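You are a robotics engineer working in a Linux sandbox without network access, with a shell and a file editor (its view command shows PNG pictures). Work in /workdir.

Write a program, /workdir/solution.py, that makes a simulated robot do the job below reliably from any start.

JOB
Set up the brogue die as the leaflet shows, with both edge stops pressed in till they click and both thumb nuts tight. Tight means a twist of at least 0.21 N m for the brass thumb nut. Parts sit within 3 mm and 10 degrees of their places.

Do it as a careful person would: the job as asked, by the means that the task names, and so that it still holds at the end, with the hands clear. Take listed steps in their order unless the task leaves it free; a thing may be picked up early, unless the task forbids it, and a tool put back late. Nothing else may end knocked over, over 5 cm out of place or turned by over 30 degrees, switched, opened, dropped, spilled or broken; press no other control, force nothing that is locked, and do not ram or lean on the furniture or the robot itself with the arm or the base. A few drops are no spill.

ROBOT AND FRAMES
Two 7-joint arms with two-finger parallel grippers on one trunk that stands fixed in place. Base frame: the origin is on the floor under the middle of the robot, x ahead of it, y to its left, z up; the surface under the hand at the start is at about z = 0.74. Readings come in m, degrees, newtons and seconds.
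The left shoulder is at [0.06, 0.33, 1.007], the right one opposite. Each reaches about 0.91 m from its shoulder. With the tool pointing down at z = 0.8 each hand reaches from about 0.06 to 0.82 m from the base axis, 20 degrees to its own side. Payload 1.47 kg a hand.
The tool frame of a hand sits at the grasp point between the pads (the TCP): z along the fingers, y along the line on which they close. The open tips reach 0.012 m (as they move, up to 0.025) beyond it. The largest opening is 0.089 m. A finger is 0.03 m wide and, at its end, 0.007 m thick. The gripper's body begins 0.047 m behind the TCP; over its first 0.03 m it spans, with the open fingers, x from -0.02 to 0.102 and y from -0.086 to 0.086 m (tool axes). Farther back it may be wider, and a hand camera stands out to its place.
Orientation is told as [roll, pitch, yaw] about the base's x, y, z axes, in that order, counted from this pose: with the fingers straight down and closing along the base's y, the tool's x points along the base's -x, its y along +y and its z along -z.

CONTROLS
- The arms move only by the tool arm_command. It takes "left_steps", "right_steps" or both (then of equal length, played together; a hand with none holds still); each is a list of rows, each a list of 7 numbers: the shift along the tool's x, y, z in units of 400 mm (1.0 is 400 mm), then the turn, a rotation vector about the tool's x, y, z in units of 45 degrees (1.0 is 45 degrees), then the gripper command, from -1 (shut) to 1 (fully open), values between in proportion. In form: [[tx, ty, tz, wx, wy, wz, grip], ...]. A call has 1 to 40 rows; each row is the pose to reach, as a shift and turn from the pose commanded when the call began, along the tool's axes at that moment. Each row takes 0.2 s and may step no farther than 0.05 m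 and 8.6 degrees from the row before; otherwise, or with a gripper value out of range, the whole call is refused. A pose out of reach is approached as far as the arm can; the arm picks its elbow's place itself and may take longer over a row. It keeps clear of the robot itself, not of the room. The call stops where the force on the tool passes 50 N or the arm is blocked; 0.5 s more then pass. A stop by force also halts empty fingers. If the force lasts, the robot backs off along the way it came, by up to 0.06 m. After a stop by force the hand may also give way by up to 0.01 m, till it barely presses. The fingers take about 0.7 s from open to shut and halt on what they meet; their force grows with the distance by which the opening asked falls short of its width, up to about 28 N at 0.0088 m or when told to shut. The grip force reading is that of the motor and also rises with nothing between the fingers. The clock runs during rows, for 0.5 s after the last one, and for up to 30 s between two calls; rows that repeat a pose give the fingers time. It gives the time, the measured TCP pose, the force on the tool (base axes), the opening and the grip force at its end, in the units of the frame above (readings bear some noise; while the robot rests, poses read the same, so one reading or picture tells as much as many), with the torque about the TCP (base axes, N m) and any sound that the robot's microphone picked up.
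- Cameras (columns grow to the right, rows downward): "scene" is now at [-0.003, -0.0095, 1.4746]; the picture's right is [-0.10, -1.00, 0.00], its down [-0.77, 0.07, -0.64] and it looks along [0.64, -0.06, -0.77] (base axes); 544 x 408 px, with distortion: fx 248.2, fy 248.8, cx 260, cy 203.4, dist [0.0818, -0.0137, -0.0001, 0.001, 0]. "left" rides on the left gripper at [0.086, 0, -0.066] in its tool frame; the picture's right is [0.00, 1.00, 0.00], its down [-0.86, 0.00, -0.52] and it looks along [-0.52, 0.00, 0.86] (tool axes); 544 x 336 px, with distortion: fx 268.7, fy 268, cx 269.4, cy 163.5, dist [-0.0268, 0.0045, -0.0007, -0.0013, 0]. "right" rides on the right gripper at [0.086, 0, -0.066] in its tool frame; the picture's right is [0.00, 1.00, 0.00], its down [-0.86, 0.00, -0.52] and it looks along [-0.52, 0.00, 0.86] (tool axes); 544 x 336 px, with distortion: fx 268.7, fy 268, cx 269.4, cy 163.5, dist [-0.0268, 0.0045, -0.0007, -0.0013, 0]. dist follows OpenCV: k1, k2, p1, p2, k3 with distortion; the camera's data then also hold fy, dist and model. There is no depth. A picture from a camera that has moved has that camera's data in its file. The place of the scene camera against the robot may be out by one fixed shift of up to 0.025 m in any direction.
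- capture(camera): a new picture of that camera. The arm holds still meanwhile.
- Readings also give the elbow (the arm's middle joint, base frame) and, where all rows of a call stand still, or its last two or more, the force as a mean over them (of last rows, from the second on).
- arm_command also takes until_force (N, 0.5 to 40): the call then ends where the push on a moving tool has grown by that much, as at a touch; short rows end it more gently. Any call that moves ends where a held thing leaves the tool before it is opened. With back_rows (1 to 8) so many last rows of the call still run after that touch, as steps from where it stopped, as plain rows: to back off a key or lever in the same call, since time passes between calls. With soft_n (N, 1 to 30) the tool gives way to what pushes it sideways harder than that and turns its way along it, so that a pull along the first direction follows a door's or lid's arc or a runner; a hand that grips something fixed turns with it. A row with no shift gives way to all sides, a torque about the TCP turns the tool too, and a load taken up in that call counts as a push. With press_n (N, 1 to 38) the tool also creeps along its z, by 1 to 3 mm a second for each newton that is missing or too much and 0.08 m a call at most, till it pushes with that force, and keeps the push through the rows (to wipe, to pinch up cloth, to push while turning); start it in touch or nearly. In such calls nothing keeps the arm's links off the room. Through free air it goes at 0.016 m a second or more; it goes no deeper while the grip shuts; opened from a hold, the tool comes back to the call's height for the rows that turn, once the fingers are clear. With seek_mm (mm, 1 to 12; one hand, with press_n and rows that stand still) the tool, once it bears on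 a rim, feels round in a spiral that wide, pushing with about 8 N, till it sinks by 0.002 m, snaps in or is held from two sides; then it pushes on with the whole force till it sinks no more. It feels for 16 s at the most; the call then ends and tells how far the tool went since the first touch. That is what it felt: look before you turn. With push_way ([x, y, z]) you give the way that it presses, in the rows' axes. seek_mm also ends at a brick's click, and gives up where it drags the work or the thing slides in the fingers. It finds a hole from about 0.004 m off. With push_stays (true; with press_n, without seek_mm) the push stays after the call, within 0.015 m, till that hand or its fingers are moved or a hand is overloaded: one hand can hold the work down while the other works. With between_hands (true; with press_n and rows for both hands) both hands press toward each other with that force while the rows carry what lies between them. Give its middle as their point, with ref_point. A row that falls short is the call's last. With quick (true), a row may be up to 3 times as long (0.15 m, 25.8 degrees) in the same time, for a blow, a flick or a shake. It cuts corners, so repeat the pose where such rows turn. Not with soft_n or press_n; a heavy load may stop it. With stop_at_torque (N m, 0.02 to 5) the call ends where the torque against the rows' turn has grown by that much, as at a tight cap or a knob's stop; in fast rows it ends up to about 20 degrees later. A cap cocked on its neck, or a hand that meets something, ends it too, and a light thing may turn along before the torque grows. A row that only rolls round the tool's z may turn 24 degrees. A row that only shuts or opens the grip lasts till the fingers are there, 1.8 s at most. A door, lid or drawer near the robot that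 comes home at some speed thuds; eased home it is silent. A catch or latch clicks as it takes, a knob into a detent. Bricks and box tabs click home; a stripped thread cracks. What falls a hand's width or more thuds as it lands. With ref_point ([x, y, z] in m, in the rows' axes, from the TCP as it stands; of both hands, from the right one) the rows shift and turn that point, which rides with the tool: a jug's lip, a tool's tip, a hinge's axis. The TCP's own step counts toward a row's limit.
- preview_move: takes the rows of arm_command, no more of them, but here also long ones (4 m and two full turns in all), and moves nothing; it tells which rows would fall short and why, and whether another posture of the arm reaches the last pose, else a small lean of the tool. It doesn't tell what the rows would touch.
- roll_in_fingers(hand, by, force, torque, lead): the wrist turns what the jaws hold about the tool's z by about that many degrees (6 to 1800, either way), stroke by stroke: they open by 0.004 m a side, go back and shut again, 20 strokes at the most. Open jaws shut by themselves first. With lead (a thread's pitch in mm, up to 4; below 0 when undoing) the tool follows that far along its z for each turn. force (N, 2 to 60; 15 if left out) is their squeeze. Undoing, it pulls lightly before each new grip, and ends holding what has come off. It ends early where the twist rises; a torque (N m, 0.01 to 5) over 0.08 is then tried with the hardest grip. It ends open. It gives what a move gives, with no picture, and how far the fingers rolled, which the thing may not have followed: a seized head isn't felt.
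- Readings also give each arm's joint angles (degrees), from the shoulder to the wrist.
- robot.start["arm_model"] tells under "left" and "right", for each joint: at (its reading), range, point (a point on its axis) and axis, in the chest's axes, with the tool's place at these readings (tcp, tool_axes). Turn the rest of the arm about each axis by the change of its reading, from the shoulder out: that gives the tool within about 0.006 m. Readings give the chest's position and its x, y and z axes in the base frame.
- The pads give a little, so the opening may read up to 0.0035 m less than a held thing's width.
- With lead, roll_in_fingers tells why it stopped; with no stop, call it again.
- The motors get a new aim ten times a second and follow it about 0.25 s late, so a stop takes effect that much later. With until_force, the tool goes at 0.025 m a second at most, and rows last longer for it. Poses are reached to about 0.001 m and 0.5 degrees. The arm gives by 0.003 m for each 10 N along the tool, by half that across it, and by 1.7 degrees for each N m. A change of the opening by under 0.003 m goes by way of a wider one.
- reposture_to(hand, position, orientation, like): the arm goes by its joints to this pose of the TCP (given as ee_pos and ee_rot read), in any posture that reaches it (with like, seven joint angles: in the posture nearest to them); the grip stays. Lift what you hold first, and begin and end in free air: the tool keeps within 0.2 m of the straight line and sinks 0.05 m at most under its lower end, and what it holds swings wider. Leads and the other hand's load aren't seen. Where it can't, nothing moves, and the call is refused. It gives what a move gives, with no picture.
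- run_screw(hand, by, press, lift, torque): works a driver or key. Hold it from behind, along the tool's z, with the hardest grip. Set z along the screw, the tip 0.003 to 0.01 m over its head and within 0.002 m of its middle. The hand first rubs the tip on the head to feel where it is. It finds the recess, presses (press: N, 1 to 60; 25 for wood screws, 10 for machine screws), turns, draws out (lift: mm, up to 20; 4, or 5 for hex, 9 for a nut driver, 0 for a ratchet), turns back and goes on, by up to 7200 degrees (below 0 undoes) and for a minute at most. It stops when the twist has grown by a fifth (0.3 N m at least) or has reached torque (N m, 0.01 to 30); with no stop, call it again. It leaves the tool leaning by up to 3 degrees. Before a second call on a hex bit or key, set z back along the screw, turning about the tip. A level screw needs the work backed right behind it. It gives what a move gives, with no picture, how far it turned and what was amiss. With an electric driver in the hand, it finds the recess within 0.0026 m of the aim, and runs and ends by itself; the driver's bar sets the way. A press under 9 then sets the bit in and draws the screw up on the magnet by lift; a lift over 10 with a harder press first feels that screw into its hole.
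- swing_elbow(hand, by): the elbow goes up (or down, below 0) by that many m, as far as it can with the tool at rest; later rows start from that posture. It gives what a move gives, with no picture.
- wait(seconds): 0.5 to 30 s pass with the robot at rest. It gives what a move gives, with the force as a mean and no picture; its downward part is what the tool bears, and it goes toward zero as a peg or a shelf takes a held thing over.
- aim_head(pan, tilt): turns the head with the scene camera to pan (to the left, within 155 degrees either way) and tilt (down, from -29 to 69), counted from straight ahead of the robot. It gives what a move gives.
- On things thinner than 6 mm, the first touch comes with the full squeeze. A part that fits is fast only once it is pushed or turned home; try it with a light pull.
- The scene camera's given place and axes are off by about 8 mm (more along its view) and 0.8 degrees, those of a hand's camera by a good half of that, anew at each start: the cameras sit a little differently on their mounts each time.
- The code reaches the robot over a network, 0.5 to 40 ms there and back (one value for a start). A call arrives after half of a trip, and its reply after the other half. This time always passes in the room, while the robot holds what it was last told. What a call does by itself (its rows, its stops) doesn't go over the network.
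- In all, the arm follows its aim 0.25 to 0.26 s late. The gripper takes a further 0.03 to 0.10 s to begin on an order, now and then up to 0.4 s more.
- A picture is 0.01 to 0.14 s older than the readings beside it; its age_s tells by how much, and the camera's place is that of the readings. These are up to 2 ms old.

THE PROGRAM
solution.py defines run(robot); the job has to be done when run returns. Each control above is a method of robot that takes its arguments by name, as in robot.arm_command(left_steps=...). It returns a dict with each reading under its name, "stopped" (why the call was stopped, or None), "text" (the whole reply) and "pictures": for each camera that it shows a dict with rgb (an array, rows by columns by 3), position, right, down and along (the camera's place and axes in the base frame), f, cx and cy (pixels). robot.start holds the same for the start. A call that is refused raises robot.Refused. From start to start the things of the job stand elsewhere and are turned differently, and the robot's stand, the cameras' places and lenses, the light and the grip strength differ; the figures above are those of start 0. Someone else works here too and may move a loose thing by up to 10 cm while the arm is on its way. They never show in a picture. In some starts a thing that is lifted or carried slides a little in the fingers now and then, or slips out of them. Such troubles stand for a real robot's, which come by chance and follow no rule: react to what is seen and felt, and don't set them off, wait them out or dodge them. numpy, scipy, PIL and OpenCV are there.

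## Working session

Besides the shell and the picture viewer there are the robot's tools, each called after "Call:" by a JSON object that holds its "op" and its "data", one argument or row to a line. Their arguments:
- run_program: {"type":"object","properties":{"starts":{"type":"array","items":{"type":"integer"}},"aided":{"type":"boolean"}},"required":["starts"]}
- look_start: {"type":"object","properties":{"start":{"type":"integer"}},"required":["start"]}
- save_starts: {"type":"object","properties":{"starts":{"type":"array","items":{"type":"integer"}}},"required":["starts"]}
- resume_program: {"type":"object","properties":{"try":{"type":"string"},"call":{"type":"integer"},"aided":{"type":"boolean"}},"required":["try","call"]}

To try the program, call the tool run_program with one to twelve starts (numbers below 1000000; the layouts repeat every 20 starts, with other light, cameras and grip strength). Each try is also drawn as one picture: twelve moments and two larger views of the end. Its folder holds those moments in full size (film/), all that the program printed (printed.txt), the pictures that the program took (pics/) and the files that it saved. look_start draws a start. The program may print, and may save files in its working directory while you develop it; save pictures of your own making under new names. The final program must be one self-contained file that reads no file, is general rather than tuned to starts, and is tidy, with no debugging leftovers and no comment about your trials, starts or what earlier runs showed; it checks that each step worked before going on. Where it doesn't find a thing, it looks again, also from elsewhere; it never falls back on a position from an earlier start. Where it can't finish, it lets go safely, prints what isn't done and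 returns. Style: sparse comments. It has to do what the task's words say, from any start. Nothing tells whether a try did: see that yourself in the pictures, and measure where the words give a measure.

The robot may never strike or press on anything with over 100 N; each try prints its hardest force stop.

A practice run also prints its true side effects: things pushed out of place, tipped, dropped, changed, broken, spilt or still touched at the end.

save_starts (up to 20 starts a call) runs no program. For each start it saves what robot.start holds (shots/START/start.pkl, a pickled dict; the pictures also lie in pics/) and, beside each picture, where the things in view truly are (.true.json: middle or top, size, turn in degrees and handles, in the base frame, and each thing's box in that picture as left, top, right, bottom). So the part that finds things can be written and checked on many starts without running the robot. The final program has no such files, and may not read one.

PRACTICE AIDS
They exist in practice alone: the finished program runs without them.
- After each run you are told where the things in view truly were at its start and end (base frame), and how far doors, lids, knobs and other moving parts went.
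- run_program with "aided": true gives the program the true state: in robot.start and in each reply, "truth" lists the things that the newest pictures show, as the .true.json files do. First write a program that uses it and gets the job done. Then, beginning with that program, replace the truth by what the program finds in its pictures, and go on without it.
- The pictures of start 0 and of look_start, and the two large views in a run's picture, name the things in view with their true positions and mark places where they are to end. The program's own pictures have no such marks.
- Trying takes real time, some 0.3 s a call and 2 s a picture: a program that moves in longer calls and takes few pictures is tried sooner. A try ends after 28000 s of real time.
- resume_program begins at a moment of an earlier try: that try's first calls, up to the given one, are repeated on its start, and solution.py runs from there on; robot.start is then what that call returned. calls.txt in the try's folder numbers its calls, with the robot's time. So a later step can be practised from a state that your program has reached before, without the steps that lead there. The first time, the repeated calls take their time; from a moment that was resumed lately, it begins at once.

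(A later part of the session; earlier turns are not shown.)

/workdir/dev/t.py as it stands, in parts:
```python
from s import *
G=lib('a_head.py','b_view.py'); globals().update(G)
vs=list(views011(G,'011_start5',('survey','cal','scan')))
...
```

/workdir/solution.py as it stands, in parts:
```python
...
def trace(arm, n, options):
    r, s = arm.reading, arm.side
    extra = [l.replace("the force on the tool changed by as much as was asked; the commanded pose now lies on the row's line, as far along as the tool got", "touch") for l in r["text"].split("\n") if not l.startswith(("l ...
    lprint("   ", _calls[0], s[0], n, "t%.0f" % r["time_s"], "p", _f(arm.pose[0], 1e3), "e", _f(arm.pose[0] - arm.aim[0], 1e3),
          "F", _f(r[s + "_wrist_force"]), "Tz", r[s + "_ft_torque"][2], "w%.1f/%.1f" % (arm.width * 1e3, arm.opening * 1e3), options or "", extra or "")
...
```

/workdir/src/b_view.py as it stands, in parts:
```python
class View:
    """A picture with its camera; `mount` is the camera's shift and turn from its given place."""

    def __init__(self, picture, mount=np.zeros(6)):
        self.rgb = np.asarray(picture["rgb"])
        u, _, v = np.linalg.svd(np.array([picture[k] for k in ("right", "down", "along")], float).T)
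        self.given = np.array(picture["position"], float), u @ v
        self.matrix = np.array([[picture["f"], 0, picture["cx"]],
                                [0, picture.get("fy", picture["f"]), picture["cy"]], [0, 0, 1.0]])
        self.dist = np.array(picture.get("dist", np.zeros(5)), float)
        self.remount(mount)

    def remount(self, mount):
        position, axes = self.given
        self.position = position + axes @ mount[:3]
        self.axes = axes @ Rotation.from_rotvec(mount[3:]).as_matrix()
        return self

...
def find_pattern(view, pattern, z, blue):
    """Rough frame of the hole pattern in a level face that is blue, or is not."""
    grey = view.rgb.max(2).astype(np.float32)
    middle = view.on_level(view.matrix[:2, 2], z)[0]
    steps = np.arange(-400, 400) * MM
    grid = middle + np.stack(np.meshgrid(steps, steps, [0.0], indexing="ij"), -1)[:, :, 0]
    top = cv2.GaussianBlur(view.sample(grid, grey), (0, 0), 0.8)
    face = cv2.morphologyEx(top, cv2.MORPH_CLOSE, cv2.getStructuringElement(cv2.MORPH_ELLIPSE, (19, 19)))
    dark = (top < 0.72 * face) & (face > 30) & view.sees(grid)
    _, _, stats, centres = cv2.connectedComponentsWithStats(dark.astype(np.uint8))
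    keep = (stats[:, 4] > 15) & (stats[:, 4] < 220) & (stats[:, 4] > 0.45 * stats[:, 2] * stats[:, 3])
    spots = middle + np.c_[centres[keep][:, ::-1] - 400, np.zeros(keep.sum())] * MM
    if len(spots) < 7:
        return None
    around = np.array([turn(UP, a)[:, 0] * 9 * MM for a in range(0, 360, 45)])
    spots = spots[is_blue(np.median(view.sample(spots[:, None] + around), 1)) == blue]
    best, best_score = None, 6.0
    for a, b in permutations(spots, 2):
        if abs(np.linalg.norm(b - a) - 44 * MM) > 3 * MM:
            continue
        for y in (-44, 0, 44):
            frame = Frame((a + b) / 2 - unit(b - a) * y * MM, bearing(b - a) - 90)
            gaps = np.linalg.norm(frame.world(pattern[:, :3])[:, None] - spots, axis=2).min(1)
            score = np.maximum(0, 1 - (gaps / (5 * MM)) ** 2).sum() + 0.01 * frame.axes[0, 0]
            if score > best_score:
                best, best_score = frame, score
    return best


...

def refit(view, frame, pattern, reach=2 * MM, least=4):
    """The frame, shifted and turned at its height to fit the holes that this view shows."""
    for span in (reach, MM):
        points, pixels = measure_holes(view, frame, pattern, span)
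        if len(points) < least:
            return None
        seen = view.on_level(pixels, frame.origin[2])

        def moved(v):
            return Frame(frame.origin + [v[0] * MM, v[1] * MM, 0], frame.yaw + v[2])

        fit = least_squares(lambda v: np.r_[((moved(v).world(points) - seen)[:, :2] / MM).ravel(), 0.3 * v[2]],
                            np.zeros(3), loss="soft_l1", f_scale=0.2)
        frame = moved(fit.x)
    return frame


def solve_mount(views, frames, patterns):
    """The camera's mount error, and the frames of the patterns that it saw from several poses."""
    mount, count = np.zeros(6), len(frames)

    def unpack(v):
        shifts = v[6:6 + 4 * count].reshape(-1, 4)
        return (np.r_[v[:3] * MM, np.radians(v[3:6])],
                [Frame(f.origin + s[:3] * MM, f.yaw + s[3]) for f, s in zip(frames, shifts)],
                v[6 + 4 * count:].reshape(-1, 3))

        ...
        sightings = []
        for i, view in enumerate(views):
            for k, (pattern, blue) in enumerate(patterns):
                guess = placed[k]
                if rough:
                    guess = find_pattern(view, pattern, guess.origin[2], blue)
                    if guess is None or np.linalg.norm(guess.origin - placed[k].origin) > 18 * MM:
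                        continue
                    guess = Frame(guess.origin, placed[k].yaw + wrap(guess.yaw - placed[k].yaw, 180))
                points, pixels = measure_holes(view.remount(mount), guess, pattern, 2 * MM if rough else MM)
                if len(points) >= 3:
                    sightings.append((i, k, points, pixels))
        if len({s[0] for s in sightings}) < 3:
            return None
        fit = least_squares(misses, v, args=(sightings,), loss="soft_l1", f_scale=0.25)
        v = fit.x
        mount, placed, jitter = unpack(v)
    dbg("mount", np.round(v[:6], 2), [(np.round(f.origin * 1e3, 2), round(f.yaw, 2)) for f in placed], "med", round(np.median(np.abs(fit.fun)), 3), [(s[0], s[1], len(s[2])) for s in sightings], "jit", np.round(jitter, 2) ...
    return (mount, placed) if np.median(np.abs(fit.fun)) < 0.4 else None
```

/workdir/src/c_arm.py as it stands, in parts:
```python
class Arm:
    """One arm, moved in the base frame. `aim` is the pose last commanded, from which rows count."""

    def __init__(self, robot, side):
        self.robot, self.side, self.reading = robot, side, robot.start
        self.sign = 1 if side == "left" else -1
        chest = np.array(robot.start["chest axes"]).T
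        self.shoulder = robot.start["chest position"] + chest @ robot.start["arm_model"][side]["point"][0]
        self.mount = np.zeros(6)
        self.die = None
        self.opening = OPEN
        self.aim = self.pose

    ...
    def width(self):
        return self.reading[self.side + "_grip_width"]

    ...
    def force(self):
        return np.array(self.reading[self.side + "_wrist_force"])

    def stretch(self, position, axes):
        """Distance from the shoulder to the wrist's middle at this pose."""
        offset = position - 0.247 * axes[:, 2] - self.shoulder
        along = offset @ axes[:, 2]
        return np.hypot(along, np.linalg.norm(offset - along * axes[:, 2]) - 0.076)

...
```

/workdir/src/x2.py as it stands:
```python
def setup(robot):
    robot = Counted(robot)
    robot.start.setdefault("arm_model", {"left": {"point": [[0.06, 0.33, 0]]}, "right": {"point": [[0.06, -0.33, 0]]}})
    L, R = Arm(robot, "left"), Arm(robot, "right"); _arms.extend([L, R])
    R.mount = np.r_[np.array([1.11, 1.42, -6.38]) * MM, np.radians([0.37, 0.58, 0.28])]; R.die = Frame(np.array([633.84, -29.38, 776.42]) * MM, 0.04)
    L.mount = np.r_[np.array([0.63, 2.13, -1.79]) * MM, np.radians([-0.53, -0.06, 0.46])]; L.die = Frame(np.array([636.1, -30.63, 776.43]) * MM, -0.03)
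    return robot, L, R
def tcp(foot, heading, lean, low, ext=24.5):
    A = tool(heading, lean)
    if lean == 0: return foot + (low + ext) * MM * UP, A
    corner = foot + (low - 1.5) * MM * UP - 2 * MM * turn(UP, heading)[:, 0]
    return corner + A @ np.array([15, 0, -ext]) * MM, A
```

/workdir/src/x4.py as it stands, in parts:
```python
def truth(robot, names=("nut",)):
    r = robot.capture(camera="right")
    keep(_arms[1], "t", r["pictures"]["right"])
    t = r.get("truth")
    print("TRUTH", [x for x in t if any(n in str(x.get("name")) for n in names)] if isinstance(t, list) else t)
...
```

View /workdir/dev/v.png

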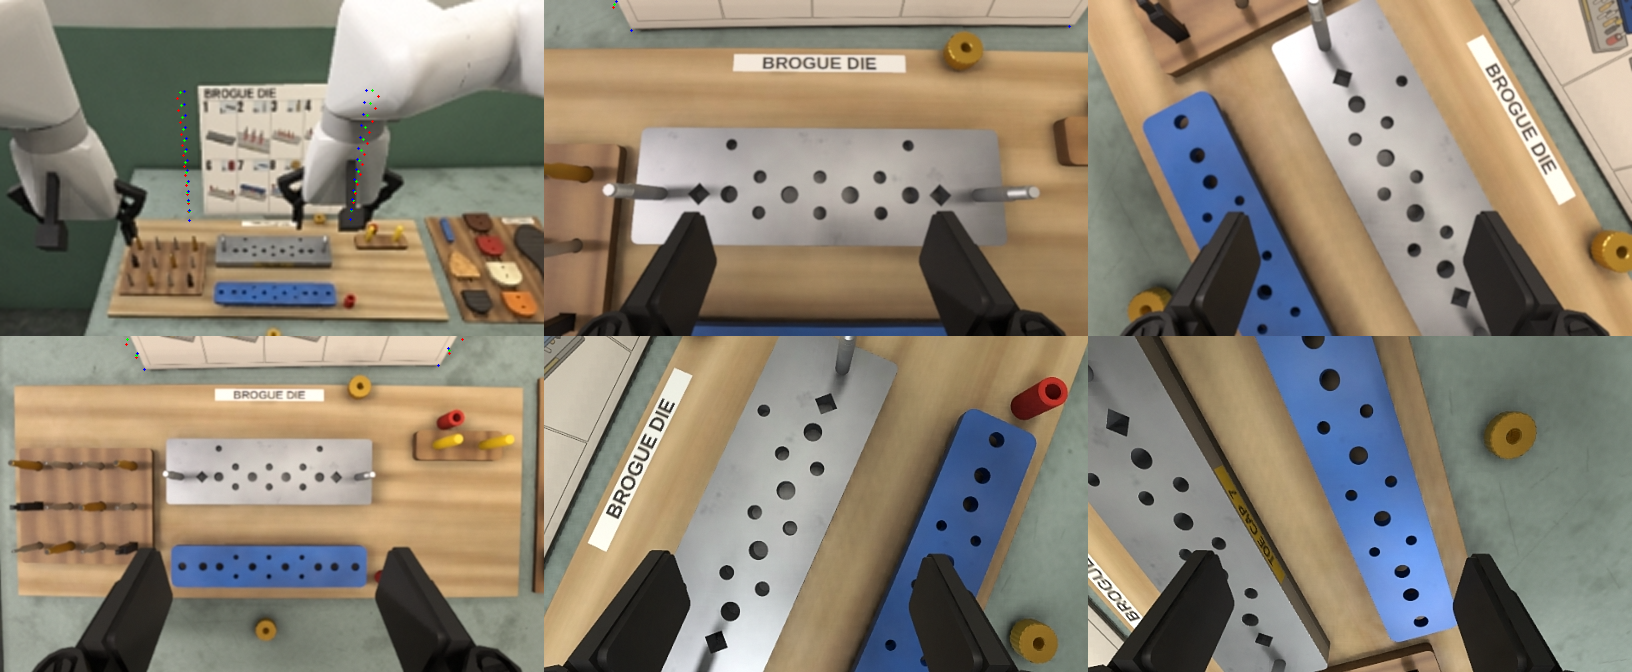

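```bash
cd /workdir/src; mkdir -p old; cp a_head.py b_view.py c_arm.py old/; mv x1.py x2.py x3.py x4.py x5.py x6.py old/
cat > a_head.py <<'EOF'
"""Sets up the brogue die as its leaflet shows: punches, edge stops, springs, stripper plate, thumb nuts."""
from dataclasses import dataclass, replace
from functools import lru_cache
from itertools import permutations, product

import cv2
import numpy as np
from scipy.optimize import least_squares
from scipy.spatial.transform import Rotation

MM = 1e-3
UP = np.array([0.0, 0.0, 1.0])
OPEN = 89 * MM
BENCH_Z = 0.74
PAD_HALF = 15
TWIST = 0.32
PITCH = 1.25

# The kit in mm, from the middle of the die's top face; x points away from the robot.
BENCH, BOARD, SPRING_TOP, STUD_TOP, THREAD_START = -36, -22, 28, 51, 43
SMALL_HOLES = [(x, y) for x in (13, -13) for y in (-44, 0, 44)]
LARGE_HOLES = [(0, y) for y in (-66, -22, 22, 66)]
DIAMOND_HOLES = [(0, -88), (0, 88)]
STOP_HOLES = [(37, 66), (37, -66)]
STUDS = [(0, -115), (0, 115)]
DIE_PATTERN = np.array([(*p, 0, r) for holes, r in ((SMALL_HOLES, 4.6), (LARGE_HOLES, 6.1), (STOP_HOLES, 4.0))
                        for p in holes]) * MM
PLATE_PATTERN = np.array([(*p, 0, r) for holes, r in ((SMALL_HOLES, 3.5), (LARGE_HOLES, 5.3), (DIAMOND_HOLES, 5.6),
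                                                      (STUDS, 5.3)) for p in holes]) * MM
# Fixed blocks: x range, y range, top.
BLOCKS = {"board": (-170, 130, -360, 360, BOARD), "die": (-36, 51, -135, 135, 0), "rack": (-120, 40, 160, 345, -14),
          "holder": (25, 65, -322, -198, -10), "left bearer": (-148, -92, 97, 103, -12),
          "right bearer": (-148, -92, -103, -97, -12), "next board": (-175, 150, -900, -386, -30),
          "next kit": (-175, 150, -900, -404, -5), "shoe": (-175, 200, -900, -620, 150)}


@dataclass(frozen=True)
class Kind:
    name: str
    colour: str
    profile: tuple      # (height, half width) from the foot up, mm
    anchors: tuple      # heights at which it is gripped: to seat it, to stand it up
    overlap: float      # how far the fingers reach below that height
    seats: list
    entry: float = 0    # height of its foot where it first meets its seat
    depth: float = 9    # how far it is led in from there
    home: float = -14.5  # height of its foot once seated
    store: tuple = ()   # the holes of the rack or holder that are made for it
    flats: int = 0      # degrees between the ways in which it can be gripped, if it is not round

    @property
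    def length(self):
        return self.profile[-1][0] * MM

    def width(self, height):
        return 2 * np.interp(height, *zip(*self.profile)) * MM


def punch(shank, tip):
    return (0, shank - 1.5), (1.5, shank), (35, shank), (39, tip), (49, tip)


SMALL = Kind("small punch", "steel", punch(4.25, 2), (30, 25), 7.5, SMALL_HOLES,
             store=((-95, 230), (-40, 186), (-95, 318), (-40, 274), (15, 230), (15, 274)))
LARGE = Kind("large punch", "gold", punch(5.75, 3.75), (30, 25), 7.5, LARGE_HOLES,
             store=((-95, 274), (-40, 230), (15, 186), (15, 318)))
DIAMOND = Kind("diamond punch", "black", punch(5.5, 2.75), (44, 25), 5.5, DIAMOND_HOLES,
               store=((-95, 186), (-40, 318)), flats=90)
STOP = Kind("edge stop", "gold", ((0, 3.75), (11.9, 3.75), (12, 6.5), (54, 6.5)), (45, 35), 9, STOP_HOLES,
            home=-12, store=((45, -228), (45, -292)))
SPRING = Kind("spring", "red", ((0, 10.5), (28, 10.5)), (20, 16), 8, STUDS, entry=STUD_TOP, depth=24, home=0)
PLATE = Kind("stripper plate", "blue", ((0, 28), (8, 28)), (4, 4), 10, [(0, 0)], entry=STUD_TOP, depth=23,
             home=SPRING_TOP, flats=180)
NUT = Kind("thumb nut", "gold", ((0, 9), (4.4, 9), (4.5, 15), (16, 15)), (10, 10), 8, STUDS, entry=STUD_TOP, depth=8,
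           home=THREAD_START)
LEAFLET_ORDER = (SMALL, LARGE, DIAMOND, STOP, SPRING, PLATE, NUT)


class Failed(Exception):
    """A step that could not be done."""


class Slipped(Exception):
    """The held part has left the fingers."""


def unit(v):
    return np.asarray(v, float) / np.linalg.norm(v)


def spin(vector):
    """Rotation matrix of a rotation vector in degrees."""
    return cv2.Rodrigues(np.radians(np.asarray(vector, float)))[0]


def angle(axes, other):
    return Rotation.from_matrix(axes.T @ other).as_rotvec(degrees=True)


def wrap(degrees, period=360):
    return (degrees + period / 2) % period - period / 2


def bearing(v):
    return np.degrees(np.arctan2(v[1], v[0]))


def tool(heading, lean=0.0):
    """Tool axes with the camera towards `heading` and the fingers leaning that way from straight down."""
    return spin(UP * heading) @ spin([0, -lean, 0]) @ np.diag([1.0, -1.0, -1.0])


def heading_of(axes):
    return bearing(axes[:, 1]) + 90


class Frame:
    def __init__(self, origin, axes):
        self.origin, self.axes = np.array(origin, float), np.array(axes, float)

    @property
    def yaw(self):
        return bearing(self.axes[:, 0])

    def world(self, points):
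        return self.origin + np.asarray(points) @ self.axes.T

    def local(self, points):
        return (np.asarray(points) - self.origin) @ self.axes

    def at(self, x, y, z=0.0):
        return self.world(np.array([x, y, z]) * MM)

    def moved(self, shift, turn=(0, 0, 0)):
        """Shifted by mm and turned by degrees, both in the base frame."""
        return Frame(self.origin + np.asarray(shift) * MM, spin(turn) @ self.axes)

    def raised(self, mm):
        return self.moved(UP * mm)


@dataclass(eq=False)
class Part:
    kind: Kind
    frame: Frame        # at its foot, z along its axis
    state: str = "loose"  # or "stored", "seated"
    score: float = 0

    @property
    def middle(self):
        return self.frame.world(UP * self.kind.length / 2)

    @property
    def tilt(self):
        return np.degrees(np.arccos(np.clip(self.frame.axes[2, 2], -1, 1)))

    def rings(self):
        """Its surface as rings of points, from the foot up."""
        angles = np.linspace(0, 2 * np.pi, 20, endpoint=False)
        ring = np.c_[np.cos(angles), np.sin(angles)]
        if self.kind.flats:
            ring = np.array([(1, 1), (-1, 1), (-1, -1), (1, -1)]) * [1, 131 / 28 if self.kind is PLATE else 1]
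        return self.frame.world([np.c_[ring * r, np.full(len(ring), z)] * MM for z, r in self.kind.profile])


EOF
python3 - <<'EOF'
s=open('b_view.py').read()
s=s.replace('''    def __init__(self, picture, mount=np.zeros(6)):
        self.rgb = np.asarray(picture["rgb"])
        u, _, v = np.linalg.svd(np.array([picture[k] for k in ("right", "down", "along")], float).T)
        self.given = np.array(picture["position"], float), u @ v
''','''    def __init__(self, picture, hand, place, mount):
        self.rgb, self.hand = np.asarray(picture["rgb"]), hand
        u, _, v = np.linalg.svd(np.array([picture[k] for k in ("right", "down", "along")], float).T)
        self.given = hand.world(place), u @ v
''')
s=s.replace('''"""A picture with its camera; `mount` is the camera's shift and turn from its given place."""''','''"""A hand camera's picture; `mount` is the camera's shift (mm) and turn (degrees) from its `place` on the hand."""''')
s=s.replace('''position + axes @ mount[:3]
        self.axes = axes @ Rotation.from_rotvec(mount[3:]).as_matrix()''','''position + axes @ mount[:3] * MM
        self.axes = axes @ spin(mount[3:])''')
s=s.replace("turn(UP, a)[:, 0]","spin(UP * a)[:, 0]")
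s=s.replace("Frame((a + b) / 2 - unit(b - a) * y * MM, bearing(b - a) - 90)","Frame((a + b) / 2 - unit(b - a) * y * MM, spin(UP * (bearing(b - a) - 90)))")
a=s.index("def refit"); b=s.index("def solve_mount")
s=s[:a]+s[b:]
s=s.replace('''        return (np.r_[v[:3] * MM, np.radians(v[3:6])],
                [Frame(f.origin + s[:3] * MM, f.yaw + s[3]) for f, s in zip(frames, shifts)],
                v[6 + 4 * count:].reshape(-1, 3))''','''        return v[:6], [f.moved(s[:3], UP * s[3]) for f, s in zip(frames, shifts)], v[6 + 4 * count:].reshape(-1, 3)''')
s=s.replace("Frame(guess.origin, placed[k].yaw + wrap(guess.yaw - placed[k].yaw, 180))","Frame(guess.origin, placed[k].axes).moved([0, 0, 0], UP * wrap(guess.yaw - placed[k].yaw, 180))")
s=s.replace(''', [(s[0], s[1], len(s[2])) for s in sightings], "jit", np.round(jitter, 2).tolist())''',''', sum(len(s[2]) for s in sightings), "jit", np.abs(jitter).max().round(2))''')
open('b_view.py','w').write(s)
EOF
cat > d_arm.py <<'EOF'
def tip_reach(opening):
    """How far the finger tips stand beyond the TCP, mm."""
    return np.interp(opening / MM, [30, 56, 75, 89], [24.3, 21.6, 17.5, 12])


@lru_cache(maxsize=None)
def hand_points(opening):
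    """Points that fill the fingers, and the rest of the hand, in the tool frame."""
    def fill(boxes, step):
        points = np.concatenate([list(product(*[np.linspace(a, b, int(np.ceil((b - a) / step)) + 1) for a, b in box]))
                                 for box in boxes])
        return np.r_[points, points * [1, -1, 1]] * MM

    y, z = opening / MM / 2, tip_reach(opening)
    fingers = [((-PAD_HALF, PAD_HALF), (y, y + 6.5), (z - 38, z)), ((-8, 8), (y + 6.5, y + 12.5), (z - 38, z - 7))]
    rest = [((-8, 8), (y + 6, y + 22), (-47, z - 30)), ((-8, 8), (y + 6, 55 + y / 2), (-47, -30)),
            ((-20, 20), (0, 60 + y / 2), (-77, -47)), ((20, 102), (0, 20), (-87, -47)),
            ((-42, 42), (0, 30), (-287, -77)), ((-25, 25), (30, 55), (-287, -77))]
    return fill(fingers, 3.5), fill(rest, 12)


class Arm:
    """One arm, moved in the base frame. `aim` is the pose last commanded, from which rows count."""

    def __init__(self, robot, side):
        self.robot, self.side, self.reading = robot, side, robot.start
        self.sign = 1 if side == "left" else -1
        chest = np.array(robot.start["chest axes"]).T
        self.shoulder = robot.start["chest position"] + chest @ robot.start["arm_model"][side]["point"][0]
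        self.rest = Frame(self.shoulder + [0.34, self.sign * 0.08, 0.06], tool(0))
        self.camera = self.pose.local(robot.start["pictures"][side]["position"])
        self.mount = np.zeros(6)
        self.wood = None
        self.opening = OPEN
        self.load, self.load_width = None, 0
        self.aim = self.pose

    @property
    def pose(self):
        angles = Rotation.from_euler("xyz", self.reading[self.side + "_ee_rot"], degrees=True)
        return Frame(self.reading[self.side + "_ee_pos"], angles.as_matrix() @ np.diag([-1.0, 1.0, -1.0]))

    @property
    def width(self):
        return self.reading[self.side + "_grip_width"]

    @property
    def force(self):
        return np.array(self.reading[self.side + "_wrist_force"])

    def facing(self, point):
        return bearing(point - self.shoulder)

    def stretch(self, pose):
        """Distance from the shoulder to the wrist's middle at this pose."""
        along = pose.axes[:, 2]
        offset = pose.origin - 0.247 * along - self.shoulder
        return np.hypot(offset @ along, np.linalg.norm(offset - (offset @ along) * along) - 0.076)

    def reaches(self, pose):
        return 0.22 < self.stretch(pose) < 0.636 and self.sign * (pose.origin[1] - self.shoulder[1]) > -0.6

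    def rows(self, poses):
        """The poses as rows that count from the aim."""
        grip = 2 * self.opening / OPEN - 1
        return [[*self.aim.local(pose.origin) / 0.4, *angle(self.aim.axes, pose.axes) / 45, grip] for pose in poses]

    def play(self, poses, **options):
        """Runs through the poses; False if the arm was stopped."""
        for first in range(0, len(poses), 40):
            start, chunk = self.aim, poses[first:first + 40]
            self.reading = self.robot.arm_command(**{self.side + "_steps": np.array(self.rows(chunk)).tolist()},
                                                  **options)
            stopped = self.reading["stopped"]
            self.aim = chunk[-1]
            trace(self, len(chunk), options)
            if stopped and "row's line" in stopped:
                way = unit(self.aim.origin - start.origin)
                self.aim = Frame(start.origin + way * (way @ (self.pose.origin - start.origin)), self.aim.axes)
            elif stopped or "seek_mm" in options:
                self.aim = self.pose
            if self.load is not None and self.width < 0.6 * self.load_width:
                self.load = None
                raise Slipped
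            if stopped:
                return False
        return True

    def line(self, start, goal, step=45):
        """Poses from start to goal that turn the way round which the last joint allows."""
        begin, end = (self.facing(p.origin) + wrap(heading_of(p.axes) - self.facing(p.origin)) for p in (start, goal))
        rest = angle(start.axes, spin(UP * (begin - end)) @ goal.axes)
        turn = np.linalg.norm(start.axes @ rest + UP * (end - begin))
        count = int(max(np.linalg.norm(goal.origin - start.origin) / (step * MM), turn / 8)) + 1
        return [Frame(start.origin + (goal.origin - start.origin) * t,
                      spin(UP * (end - begin) * t) @ start.axes @ spin(rest * t))
                for t in np.arange(1, count + 1) / count]

    def move(self, goal, step=45, **options):
        return self.play(self.line(self.aim, goal, step), **options)

    def lower(self, mm, force=8):
        """Goes straight down; False if it touched something."""
        return self.move(self.aim.raised(-mm), step=4, until_force=force)

    def grip(self, opening):
        self.opening = min(opening, OPEN)
        self.play([self.aim] * 2)
        return self.width

    def release(self, opening):
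        self.load = None
        self.grip(opening)

    def look(self, name=""):
        picture = self.robot.capture(camera=self.side)["pictures"][self.side]
        keep(self, name, picture)
        return View(picture, self.pose, self.camera, self.mount)

    def unfold(self):
        """Takes the posture in which the elbow stays up and the last joint is mid-range."""
        self.move(Frame(self.shoulder + [0.42, 0, 0.04], self.aim.axes))
        self.reading = self.robot.reposture_to(hand=self.side, position=(self.shoulder + [0.39, 0, 0.02]).tolist(),
                                               orientation=[0.0, 0.0, 180.0], like=[0, 5, 0, 110, 0, 70, 0])
        self.aim = self.pose
        self.move(self.rest)


EOF
cat > z_dbg.py <<'EOF'
import pickle, time
_n = [0]
_calls = [0]
_truth = [None]
_job = [None]
_log = open("log.txt", "w", buffering=1)
def lprint(*a): print(*a, file=_log)
def dbg(*a):
    lprint("  #", *a)
def _f(v, k=1): return ",".join("%.1f" % (x * k) for x in v)
def _p(part):
    D = _job[0].die
    return "%s[%s tilt%.0f dir%.0f s%.2f %s]" % (part.kind.name.split()[0], _f(D.local(part.middle), 1e3), part.tilt, bearing(part.frame.axes[:, 2]), part.score, part.state)
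def _hl(pose):
    return "h%.0f l%.0f" % (wrap(heading_of(pose.axes)), np.degrees(np.arctan2(pose.axes[2, 0], -pose.axes[2, 2])))
def trace(arm, n, options):
    r, s = arm.reading, arm.side
    extra = [l.replace("the force on the tool changed by as much as was asked; the commanded pose now lies on the row's line, as far along as the tool got", "touch").replace("; the commanded pose is now the measured one", " =").replace(" hand)", ")") for l in r["text"].split("\n") if not l.startswith(("left_", "right_", "time_s", "chest", "head", "left joints allow", "right joints allow"))]
    lprint("   ", _calls[0], s[0], n, "t%.0f" % r["time_s"], "p", _f(arm.pose.origin, 1e3), _hl(arm.pose), "e", _f(arm.pose.origin - arm.aim.origin, 1e3), "a%.1f" % np.linalg.norm(angle(arm.pose.axes, arm.aim.axes)),
          "F", _f(r[s + "_wrist_force"]), "w%.1f/%.1f" % (arm.width * 1e3, arm.opening * 1e3), " ".join("%s=%s" % (k[:5], v) for k, v in (options or {}).items() if k != "push_way"), extra or "")
def keep(arm, name, picture):
    _n[0] += 1
    lprint("    pic %03d" % _n[0], name)
    j = _job[0]
    die = getattr(j, "die", None)
    d = dict(truth=_truth[0], side=arm.side, mount=arm.mount, pose=(arm.pose.origin, arm.pose.axes), width=arm.width, camera=arm.camera, wood=arm.wood,
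             die=die and (die.origin, die.axes), parts=[(p.kind.name, p.frame.origin, p.frame.axes, p.state) for p in getattr(j, "parts", [])])
    d["picture"] = dict(picture, rgb=cv2.imencode(".png", picture["rgb"])[1])
    pickle.dump(d, open("v%03d_%s.pkl" % (_n[0], name), "wb"))
class Counted:
    def __init__(s, r): s._r = r; s.start = r.start; s.Refused = r.Refused
    def __getattr__(s, k):
        f = getattr(s._r, k)
        def g(**kw):
            r = f(**kw); _calls[0] += 1
            if k == "capture": _truth[0] = r.get("truth")
            return r
        return g
EOF
cat > x7.py <<'EOF'
class J: pass
def calibrate(arm):
    arm.move(Frame([0.50, arm.sign * 0.02 - 0.04, 1.0], tool(0, 25)))
    view = arm.look("survey")
    die = find_pattern(view, DIE_PATTERN, BENCH_Z + 36 * MM, False)
    plate = find_pattern(view, PLATE_PATTERN, BENCH_Z + 32 * MM, True)
    views = [view]
    own = arm.facing(die.origin)
    for x, y, z, heading, lean in ((-30, 0, 90, die.yaw, 40), (-40, 10, 85, own - arm.sign * 35, 35), (-110, 0, 80, own - arm.sign * 80, 10), (-130, 30, 85, own, 10), (-110, 30, 80, own + arm.sign * 75, 15),
                                   (-110, 40, 85, own + arm.sign * 140, 0)):
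        rows = arm.line(arm.aim, Frame(die.at(x, arm.sign * y, z), tool(heading, lean)))
        arm.play(rows + rows[-1:])
        views.append(arm.look("cal"))
    arm.mount, (die, plate) = solve_mount(views, [die, plate], [(DIE_PATTERN, False), (PLATE_PATTERN, True)])
    arm.move(arm.aim.raised(80))
    return die
def tcp(foot, heading, lean, low, ext=24.5):
    A = tool(heading, lean)
    corner = foot + (low - 1.5) * MM * UP - 2 * MM * spin(UP * heading)[:, 0]
    return Frame(corner + A @ np.array([15, 0, -ext]) * MM, A)
def run(robot):
    robot = Counted(robot); j = _job[0] = J()
    rng = np.random.default_rng(int(abs(robot.start["pictures"]["left"]["f"]) * 1000))
    L, R = Arm(robot, "left"), Arm(robot, "right")
    L.unfold(); R.unfold()
    D = j.die = calibrate(L)
    for goal in (Frame(D.at(0, 0, 100), tool(0, 30)), Frame(D.at(200, 0, 100), tool(0, 0)), Frame(D.at(-230, 100, 0), tool(0, 80))):
        r = robot.preview_move(left_steps=np.array(L.rows([L.aim.raised(10), goal, goal.raised(30)])).tolist())
        lprint({k: v for k, v in r.items()})
    def scans():
        for x, y in ((-90, 230), (-90, 0), (-90, -200)):
            L.move(Frame(D.at(x, y, 220), tool(0, 35))); L.look("scan")
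    scans()
    jobs = [(SMALL, i, i >= 3) for i in range(5)] + [(LARGE, i, i >= 2) for i in range(4)] + [(DIAMOND, i, True) for i in range(2)]
    for kind, i, drop in jobs:
        low, dia = (39.5, 5.5) if kind is DIAMOND else (24, kind.width(10) / MM)
        lean = 35
        p = tcp(D.at(*kind.store[i], -22), 0, lean, low); q = tcp(D.at(*kind.seats[i], 0), -45 * (kind is DIAMOND), lean, low)
        lprint(kind.name, i, drop)
        L.opening = (dia + 10) * MM
        L.play(L.line(L.aim, p.raised(70)) + [p.raised(z) for z in (50, 35, 30)])
        L.lower(30); L.grip(0)
        t = rng.uniform(-0.7, 1)
        if drop and t < 0:
            L.move(p.raised(30 - 80 * t), step=20); L.shift = None
            L.move(L.aim.moved([*rng.normal(0, 4, 2), 0]))
        else:
            L.move(p.raised(85), step=20)
            if drop:
                rows = L.line(L.aim, q.raised(62), 20); L.play(rows[:int(len(rows) * t) + 1])
            else:
                L.play(L.line(L.aim, q.raised(62)) + [q.raised(z) for z in (62, 40, 25, 15, 10)]); L.lower(19)
        L.grip((dia + (8 if drop else 3.5)) * MM)
        L.move(Frame([*L.aim.origin[:2], 0.91], L.aim.axes), step=20)
    L.opening = OPEN
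    scans()
    seen = {}
    for x, y in ((-90, 230), (-90, 0)):
        L.move(Frame(D.at(x, y, 300), tool(0, 35))); L.look("high")
        for t in _truth[0]:
            if "punch" in t["name"] and t["tilt"] > 20: seen[tuple(t["centre"])] = t
    for c, t in seen.items():
        lprint(t["name"], _f(D.local(c), 1e3), t["tilt"], t["yaw"])
        if c[2] < 0.7: continue
        h = L.facing(np.array(c))
        for s in (-55, 55):
            L.move(Frame([*(c + spin(UP * h) @ [-0.055, s * MM, 0])[:2], 0.885], tool(h, 35))); L.look("near")
EOF
cat > ../dev/build.sh <<'EOF'
cd /workdir/src; cat "$@" > ../solution.py
EOF
sh ../dev/build.sh a_head.py b_view.py d_arm.py z_dbg.py x7.py; python3 -c "
import os; os.chdir('/tmp'); exec(open('/workdir/solution.py').read()); print([len(x) for x in hand_points(0.02)])"
```

```text
[1080, 2828]
```

Call:
{"op": "run_program", "data": {
  "starts": [16,17,19,20,23],
  "aided": true
}}

```text
start 16: the program ran to its end; ended at 225 s after 154 calls; force stops 0; side effects: none; picture: runs/012_start16/film.png
truly, at the start (base frame, m): large punch middle [0.59, 0.294, 0.778], turned -90.0 degrees; large punch middle [0.645, 0.25, 0.778], turned -90.0 degrees; large punch middle [0.7, 0.338, 0.778], turned -90.0 degrees; large punch middle [0.7, 0.206, 0.778], turned -90.0 degrees; small punch middle [0.59, 0.338, 0.778], turned -90.0 degrees; small punch middle [0.59, 0.25, 0.778], turned -90.0 degrees; small punch middle [0.645, 0.294, 0.778], turned -90.0 degrees; small punch middle [0.645, 0.206, 0.778], turned -90.0 degrees; small punch middle [0.7, 0.294, 0.778], turned -90.0 degrees; small punch middle [0.7, 0.25, 0.778], turned -90.0 degrees; diamond punch middle [0.59, 0.206, 0.778], turned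 -90.0 degrees; diamond punch middle [0.645, 0.338, 0.778], turned -90.0 degrees; blue stripper plate middle [0.565, 0.02, 0.768], turned -90.0 degrees; red rubber spring middle [0.488, -0.246, 0.75], turned -91.0 degrees; red rubber spring middle [0.775, -0.167, 0.768], turned 78.0 degrees; brass thumb nut middle [0.786, -0.245, 0.762], turned -51.0 degrees
truly, at the end (base frame, m): large punch middle [0.703, -0.047, 0.782], turned -99.0 degrees; large punch middle [0.704, -0.002, 0.782], turned -89.0 degrees; large punch middle [0.714, 0.351, 0.769], turned -46.0 degrees; large punch middle [0.713, 0.221, 0.769], turned -45.0 degrees; small punch middle [0.719, 0.065, 0.78], turned -83.0 degrees; small punch middle [0.72, -0.022, 0.78], turned -86.0 degrees; small punch middle [0.652, 0.297, 0.787], turned -90.0 degrees; small punch middle [0.698, 0.02, 0.786], turned -83.0 degrees; small punch middle [0.7, 0.294, 0.778], turned -90.0 degrees; small punch middle [0.7, 0.096, 0.78], turned -128.0 degrees; diamond punch middle [0.623, 0.046, 0.759], turned -85.0 degrees; diamond punch middle [0.649, 0.318, 0.787], turned -82.0 degrees; blue stripper plate middle [0.564, 0.02, 0.768], turned -90.0 degrees; red rubber spring middle [0.488, -0.246, 0.75], turned -91.0 degrees; red rubber spring middle [0.775, -0.167, 0.768], turned 78.0 degrees; brass thumb nut middle [0.786, -0.245, 0.762], turned -51.0 degrees

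start 17: the program ran to its end; ended at 227 s after 144 calls; force stops 0; side effects: none; picture: runs/012_start17/film.png
truly, at the start (base frame, m): large punch middle [0.59, 0.244, 0.778], turned -90.0 degrees; large punch middle [0.645, 0.2, 0.778], turned -90.0 degrees; large punch middle [0.7, 0.288, 0.778], turned -90.0 degrees; large punch middle [0.7, 0.156, 0.778], turned -90.0 degrees; small punch middle [0.59, 0.288, 0.778], turned -90.0 degrees; small punch middle [0.59, 0.2, 0.778], turned -90.0 degrees; small punch middle [0.645, 0.244, 0.778], turned -90.0 degrees; small punch middle [0.645, 0.156, 0.778], turned -90.0 degrees; small punch middle [0.7, 0.244, 0.778], turned -90.0 degrees; small punch middle [0.7, 0.2, 0.778], turned -90.0 degrees; diamond punch middle [0.59, 0.156, 0.778], turned -90.0 degrees; diamond punch middle [0.645, 0.288, 0.778], turned -90.0 degrees; blue stripper plate middle [0.565, -0.03, 0.768], turned -90.0 degrees; red rubber spring middle [0.802, -0.277, 0.768], turned -63.0 degrees; red rubber spring middle [0.691, -0.37, 0.768], turned -125.0 degrees; brass thumb nut middle [0.79, -0.061, 0.762], turned -94.0 degrees
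truly, at the end (base frame, m): large punch middle [0.685, -0.096, 0.786], turned -90.0 degrees; large punch middle [0.703, -0.052, 0.782], turned -91.0 degrees; large punch middle [0.695, 0.283, 0.787], turned -89.0 degrees; large punch middle [0.699, 0.156, 0.778], turned -89.0 degrees; small punch middle [0.698, 0.014, 0.786], turned -89.0 degrees; small punch middle [0.717, -0.072, 0.78], turned -81.0 degrees; small punch middle [0.652, 0.247, 0.787], turned -91.0 degrees; small punch middle [0.717, -0.027, 0.78], turned -82.0 degrees; small punch middle [0.7, 0.244, 0.778], turned -90.0 degrees; small punch middle [0.696, 0.043, 0.78], turned -138.0 degrees; diamond punch middle [0.609, 0.001, 0.768], turned -107.0 degrees; diamond punch middle [0.648, 0.268, 0.787], turned -94.0 degrees; blue stripper plate middle [0.565, -0.03, 0.768], turned -90.0 degrees; red rubber spring middle [0.802, -0.277, 0.768], turned -63.0 degrees; red rubber spring middle [0.691, -0.37, 0.768], turned -125.0 degrees; brass thumb nut middle [0.79, -0.061, 0.762], turned -94.0 degrees

start 19: the program ran to its end; ended at 214 s after 139 calls; force stops 0; side effects: none; picture: runs/012_start19/film.png
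truly, at the start (base frame, m): large punch middle [0.59, 0.244, 0.778], turned -90.0 degrees; large punch middle [0.645, 0.2, 0.778], turned -90.0 degrees; large punch middle [0.7, 0.288, 0.778], turned -90.0 degrees; large punch middle [0.7, 0.156, 0.778], turned -90.0 degrees; small punch middle [0.59, 0.288, 0.778], turned -90.0 degrees; small punch middle [0.59, 0.2, 0.778], turned -90.0 degrees; small punch middle [0.645, 0.244, 0.778], turned -90.0 degrees; small punch middle [0.645, 0.156, 0.778], turned -90.0 degrees; small punch middle [0.7, 0.244, 0.778], turned -90.0 degrees; small punch middle [0.7, 0.2, 0.778], turned -90.0 degrees; diamond punch middle [0.59, 0.156, 0.778], turned -90.0 degrees; diamond punch middle [0.645, 0.288, 0.778], turned -90.0 degrees; blue stripper plate middle [0.565, -0.03, 0.768], turned -90.0 degrees; red rubber spring middle [0.484, -0.359, 0.75], turned 91.0 degrees; red rubber spring middle [0.563, -0.213, 0.768], turned -160.0 degrees; brass thumb nut middle [0.666, -0.379, 0.762], turned -129.0 degrees
truly, at the end (base frame, m): large punch middle [0.685, -0.095, 0.786], turned -91.0 degrees; large punch middle [0.69, -0.053, 0.795], turned -79.0 degrees; large punch middle [0.707, 0.306, 0.769], turned -31.0 degrees; large punch middle [0.7, 0.156, 0.778], turned -89.0 degrees; small punch middle [0.652, 0.246, 0.787], turned -90.0 degrees; small punch middle [0.7, 0.244, 0.778], turned -90.0 degrees; small punch middle [0.701, 0.048, 0.78], turned -130.0 degrees; diamond punch middle [0.609, 0.0, 0.768], turned -101.0 degrees; diamond punch middle [0.615, 0.283, 0.768], turned -121.0 degrees; blue stripper plate middle [0.565, -0.03, 0.768], turned -90.0 degrees; red rubber spring middle [0.484, -0.359, 0.75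], turned 91.0 degrees; red rubber spring middle [0.563, -0.213, 0.768], turned -160.0 degrees; brass thumb nut middle [0.666, -0.379, 0.762], turned -129.0 degrees; yellow edge stop middle [0.73, -0.258, 0.781], turned -90.0 degrees; brass thumb nut middle [0.795, -0.18, 0.762], turned 100.0 degrees; yellow edge stop middle [0.73, -0.322, 0.781], turned -90.0 degrees

start 20: the program ran to its end; ended at 207 s after 127 calls; force stops 0; side effects: none; picture: runs/012_start20/film.png
truly, at the start (base frame, m): large punch middle [0.54, 0.244, 0.778], turned -90.0 degrees; large punch middle [0.595, 0.2, 0.778], turned -90.0 degrees; large punch middle [0.65, 0.288, 0.778], turned -90.0 degrees; large punch middle [0.65, 0.156, 0.778], turned -90.0 degrees; small punch middle [0.54, 0.288, 0.778], turned -90.0 degrees; small punch middle [0.54, 0.2, 0.778], turned -90.0 degrees; small punch middle [0.595, 0.244, 0.778], turned -90.0 degrees; small punch middle [0.595, 0.156, 0.778], turned -90.0 degrees; small punch middle [0.65, 0.244, 0.778], turned -90.0 degrees; small punch middle [0.65, 0.2, 0.778], turned -90.0 degrees; diamond punch middle [0.54, 0.156, 0.778], turned -90.0 degrees; diamond punch middle [0.595, 0.288, 0.778], turned -90.0 degrees; blue stripper plate middle [0.515, -0.03, 0.768], turned -90.0 degrees; red rubber spring middle [0.482, -0.297, 0.768], turned 78.0 degrees; red rubber spring middle [0.728, -0.355, 0.768], turned 0.0 degrees; brass thumb nut middle [0.515, -0.194, 0.762], turned 61.0 degrees
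truly, at the end (base frame, m): large punch middle [0.635, -0.096, 0.786], turned -90.0 degrees; large punch middle [0.635, -0.052, 0.786], turned -90.0 degrees; large punch middle [0.645, 0.282, 0.787], turned -89.0 degrees; large punch middle [0.65, 0.157, 0.778], turned -92.0 degrees; small punch middle [0.648, 0.014, 0.786], turned -93.0 degrees; small punch middle [0.648, -0.074, 0.786], turned -100.0 degrees; small punch middle [0.601, 0.248, 0.787], turned -90.0 degrees; small punch middle [0.648, -0.03, 0.786], turned -94.0 degrees; small punch middle [0.65, 0.244, 0.778], turned -90.0 degrees; small punch middle [0.634, 0.065, 0.8], turned -93.0 degrees; diamond punch middle [0.554, -0.006, 0.772], turned -97.0 degrees; diamond punch middle [0.598, 0.268, 0.787], turned -94.0 degrees; blue stripper plate middle [0.515, -0.03, 0.768], turned -90.0 degrees; red rubber spring middle [0.482, -0.297, 0.768], turned 78.0 degrees; red rubber spring middle [0.728, -0.355, 0.768], turned 1.0 degrees; brass thumb nut middle [0.515, -0.194, 0.762], turned 61.0 degrees

start 23: the program ran to its end; ended at 202 s after 123 calls; force stops 0; side effects: none; picture: runs/012_start23/film.png
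truly, at the start (base frame, m): large punch middle [0.59, 0.194, 0.778], turned -90.0 degrees; large punch middle [0.645, 0.15, 0.778], turned -90.0 degrees; large punch middle [0.7, 0.238, 0.778], turned -90.0 degrees; large punch middle [0.7, 0.106, 0.778], turned -90.0 degrees; small punch middle [0.59, 0.238, 0.778], turned -90.0 degrees; small punch middle [0.59, 0.15, 0.778], turned -90.0 degrees; small punch middle [0.645, 0.194, 0.778], turned -90.0 degrees; small punch middle [0.645, 0.106, 0.778], turned -90.0 degrees; small punch middle [0.7, 0.194, 0.778], turned -90.0 degrees; small punch middle [0.7, 0.15, 0.778], turned -90.0 degrees; diamond punch middle [0.59, 0.106, 0.778], turned -90.0 degrees; diamond punch middle [0.645, 0.238, 0.778], turned -90.0 degrees; blue stripper plate middle [0.565, -0.08, 0.768], turned -90.0 degrees; red rubber spring middle [0.527, -0.429, 0.768], turned 66.0 degrees; red rubber spring middle [0.813, -0.248, 0.768], turned 92.0 degrees; brass thumb nut middle [0.489, -0.225, 0.748], turned -103.0 degrees
truly, at the end (base frame, m): large punch middle [0.589, 0.189, 0.779], turned -89.0 degrees; large punch middle [0.696, -0.042, 0.8], turned -100.0 degrees; large punch middle [0.7, 0.238, 0.778], turned -90.0 degrees; large punch middle [0.7, 0.106, 0.778], turned -90.0 degrees; small punch middle [0.687, -0.109, 0.8], turned -97.0 degrees; small punch middle [0.59, 0.15, 0.778], turned -91.0 degrees; small punch middle [0.685, -0.065, 0.8], turned -100.0 degrees; small punch middle [0.645, 0.106, 0.778], turned -90.0 degrees; small punch middle [0.684, 0.051, 0.8], turned -111.0 degrees; small punch middle [0.698, 0.143, 0.787], turned -101.0 degrees; diamond punch middle [0.59, 0.106, 0.778], turned -90.0 degrees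; diamond punch middle [0.652, 0.234, 0.787], turned -89.0 degrees; blue stripper plate middle [0.565, -0.08, 0.768], turned -90.0 degrees; red rubber spring middle [0.527, -0.429, 0.768], turned 66.0 degrees; red rubber spring middle [0.813, -0.248, 0.768], turned 92.0 degrees; brass thumb nut middle [0.489, -0.225, 0.748], turned -103.0 degrees
```

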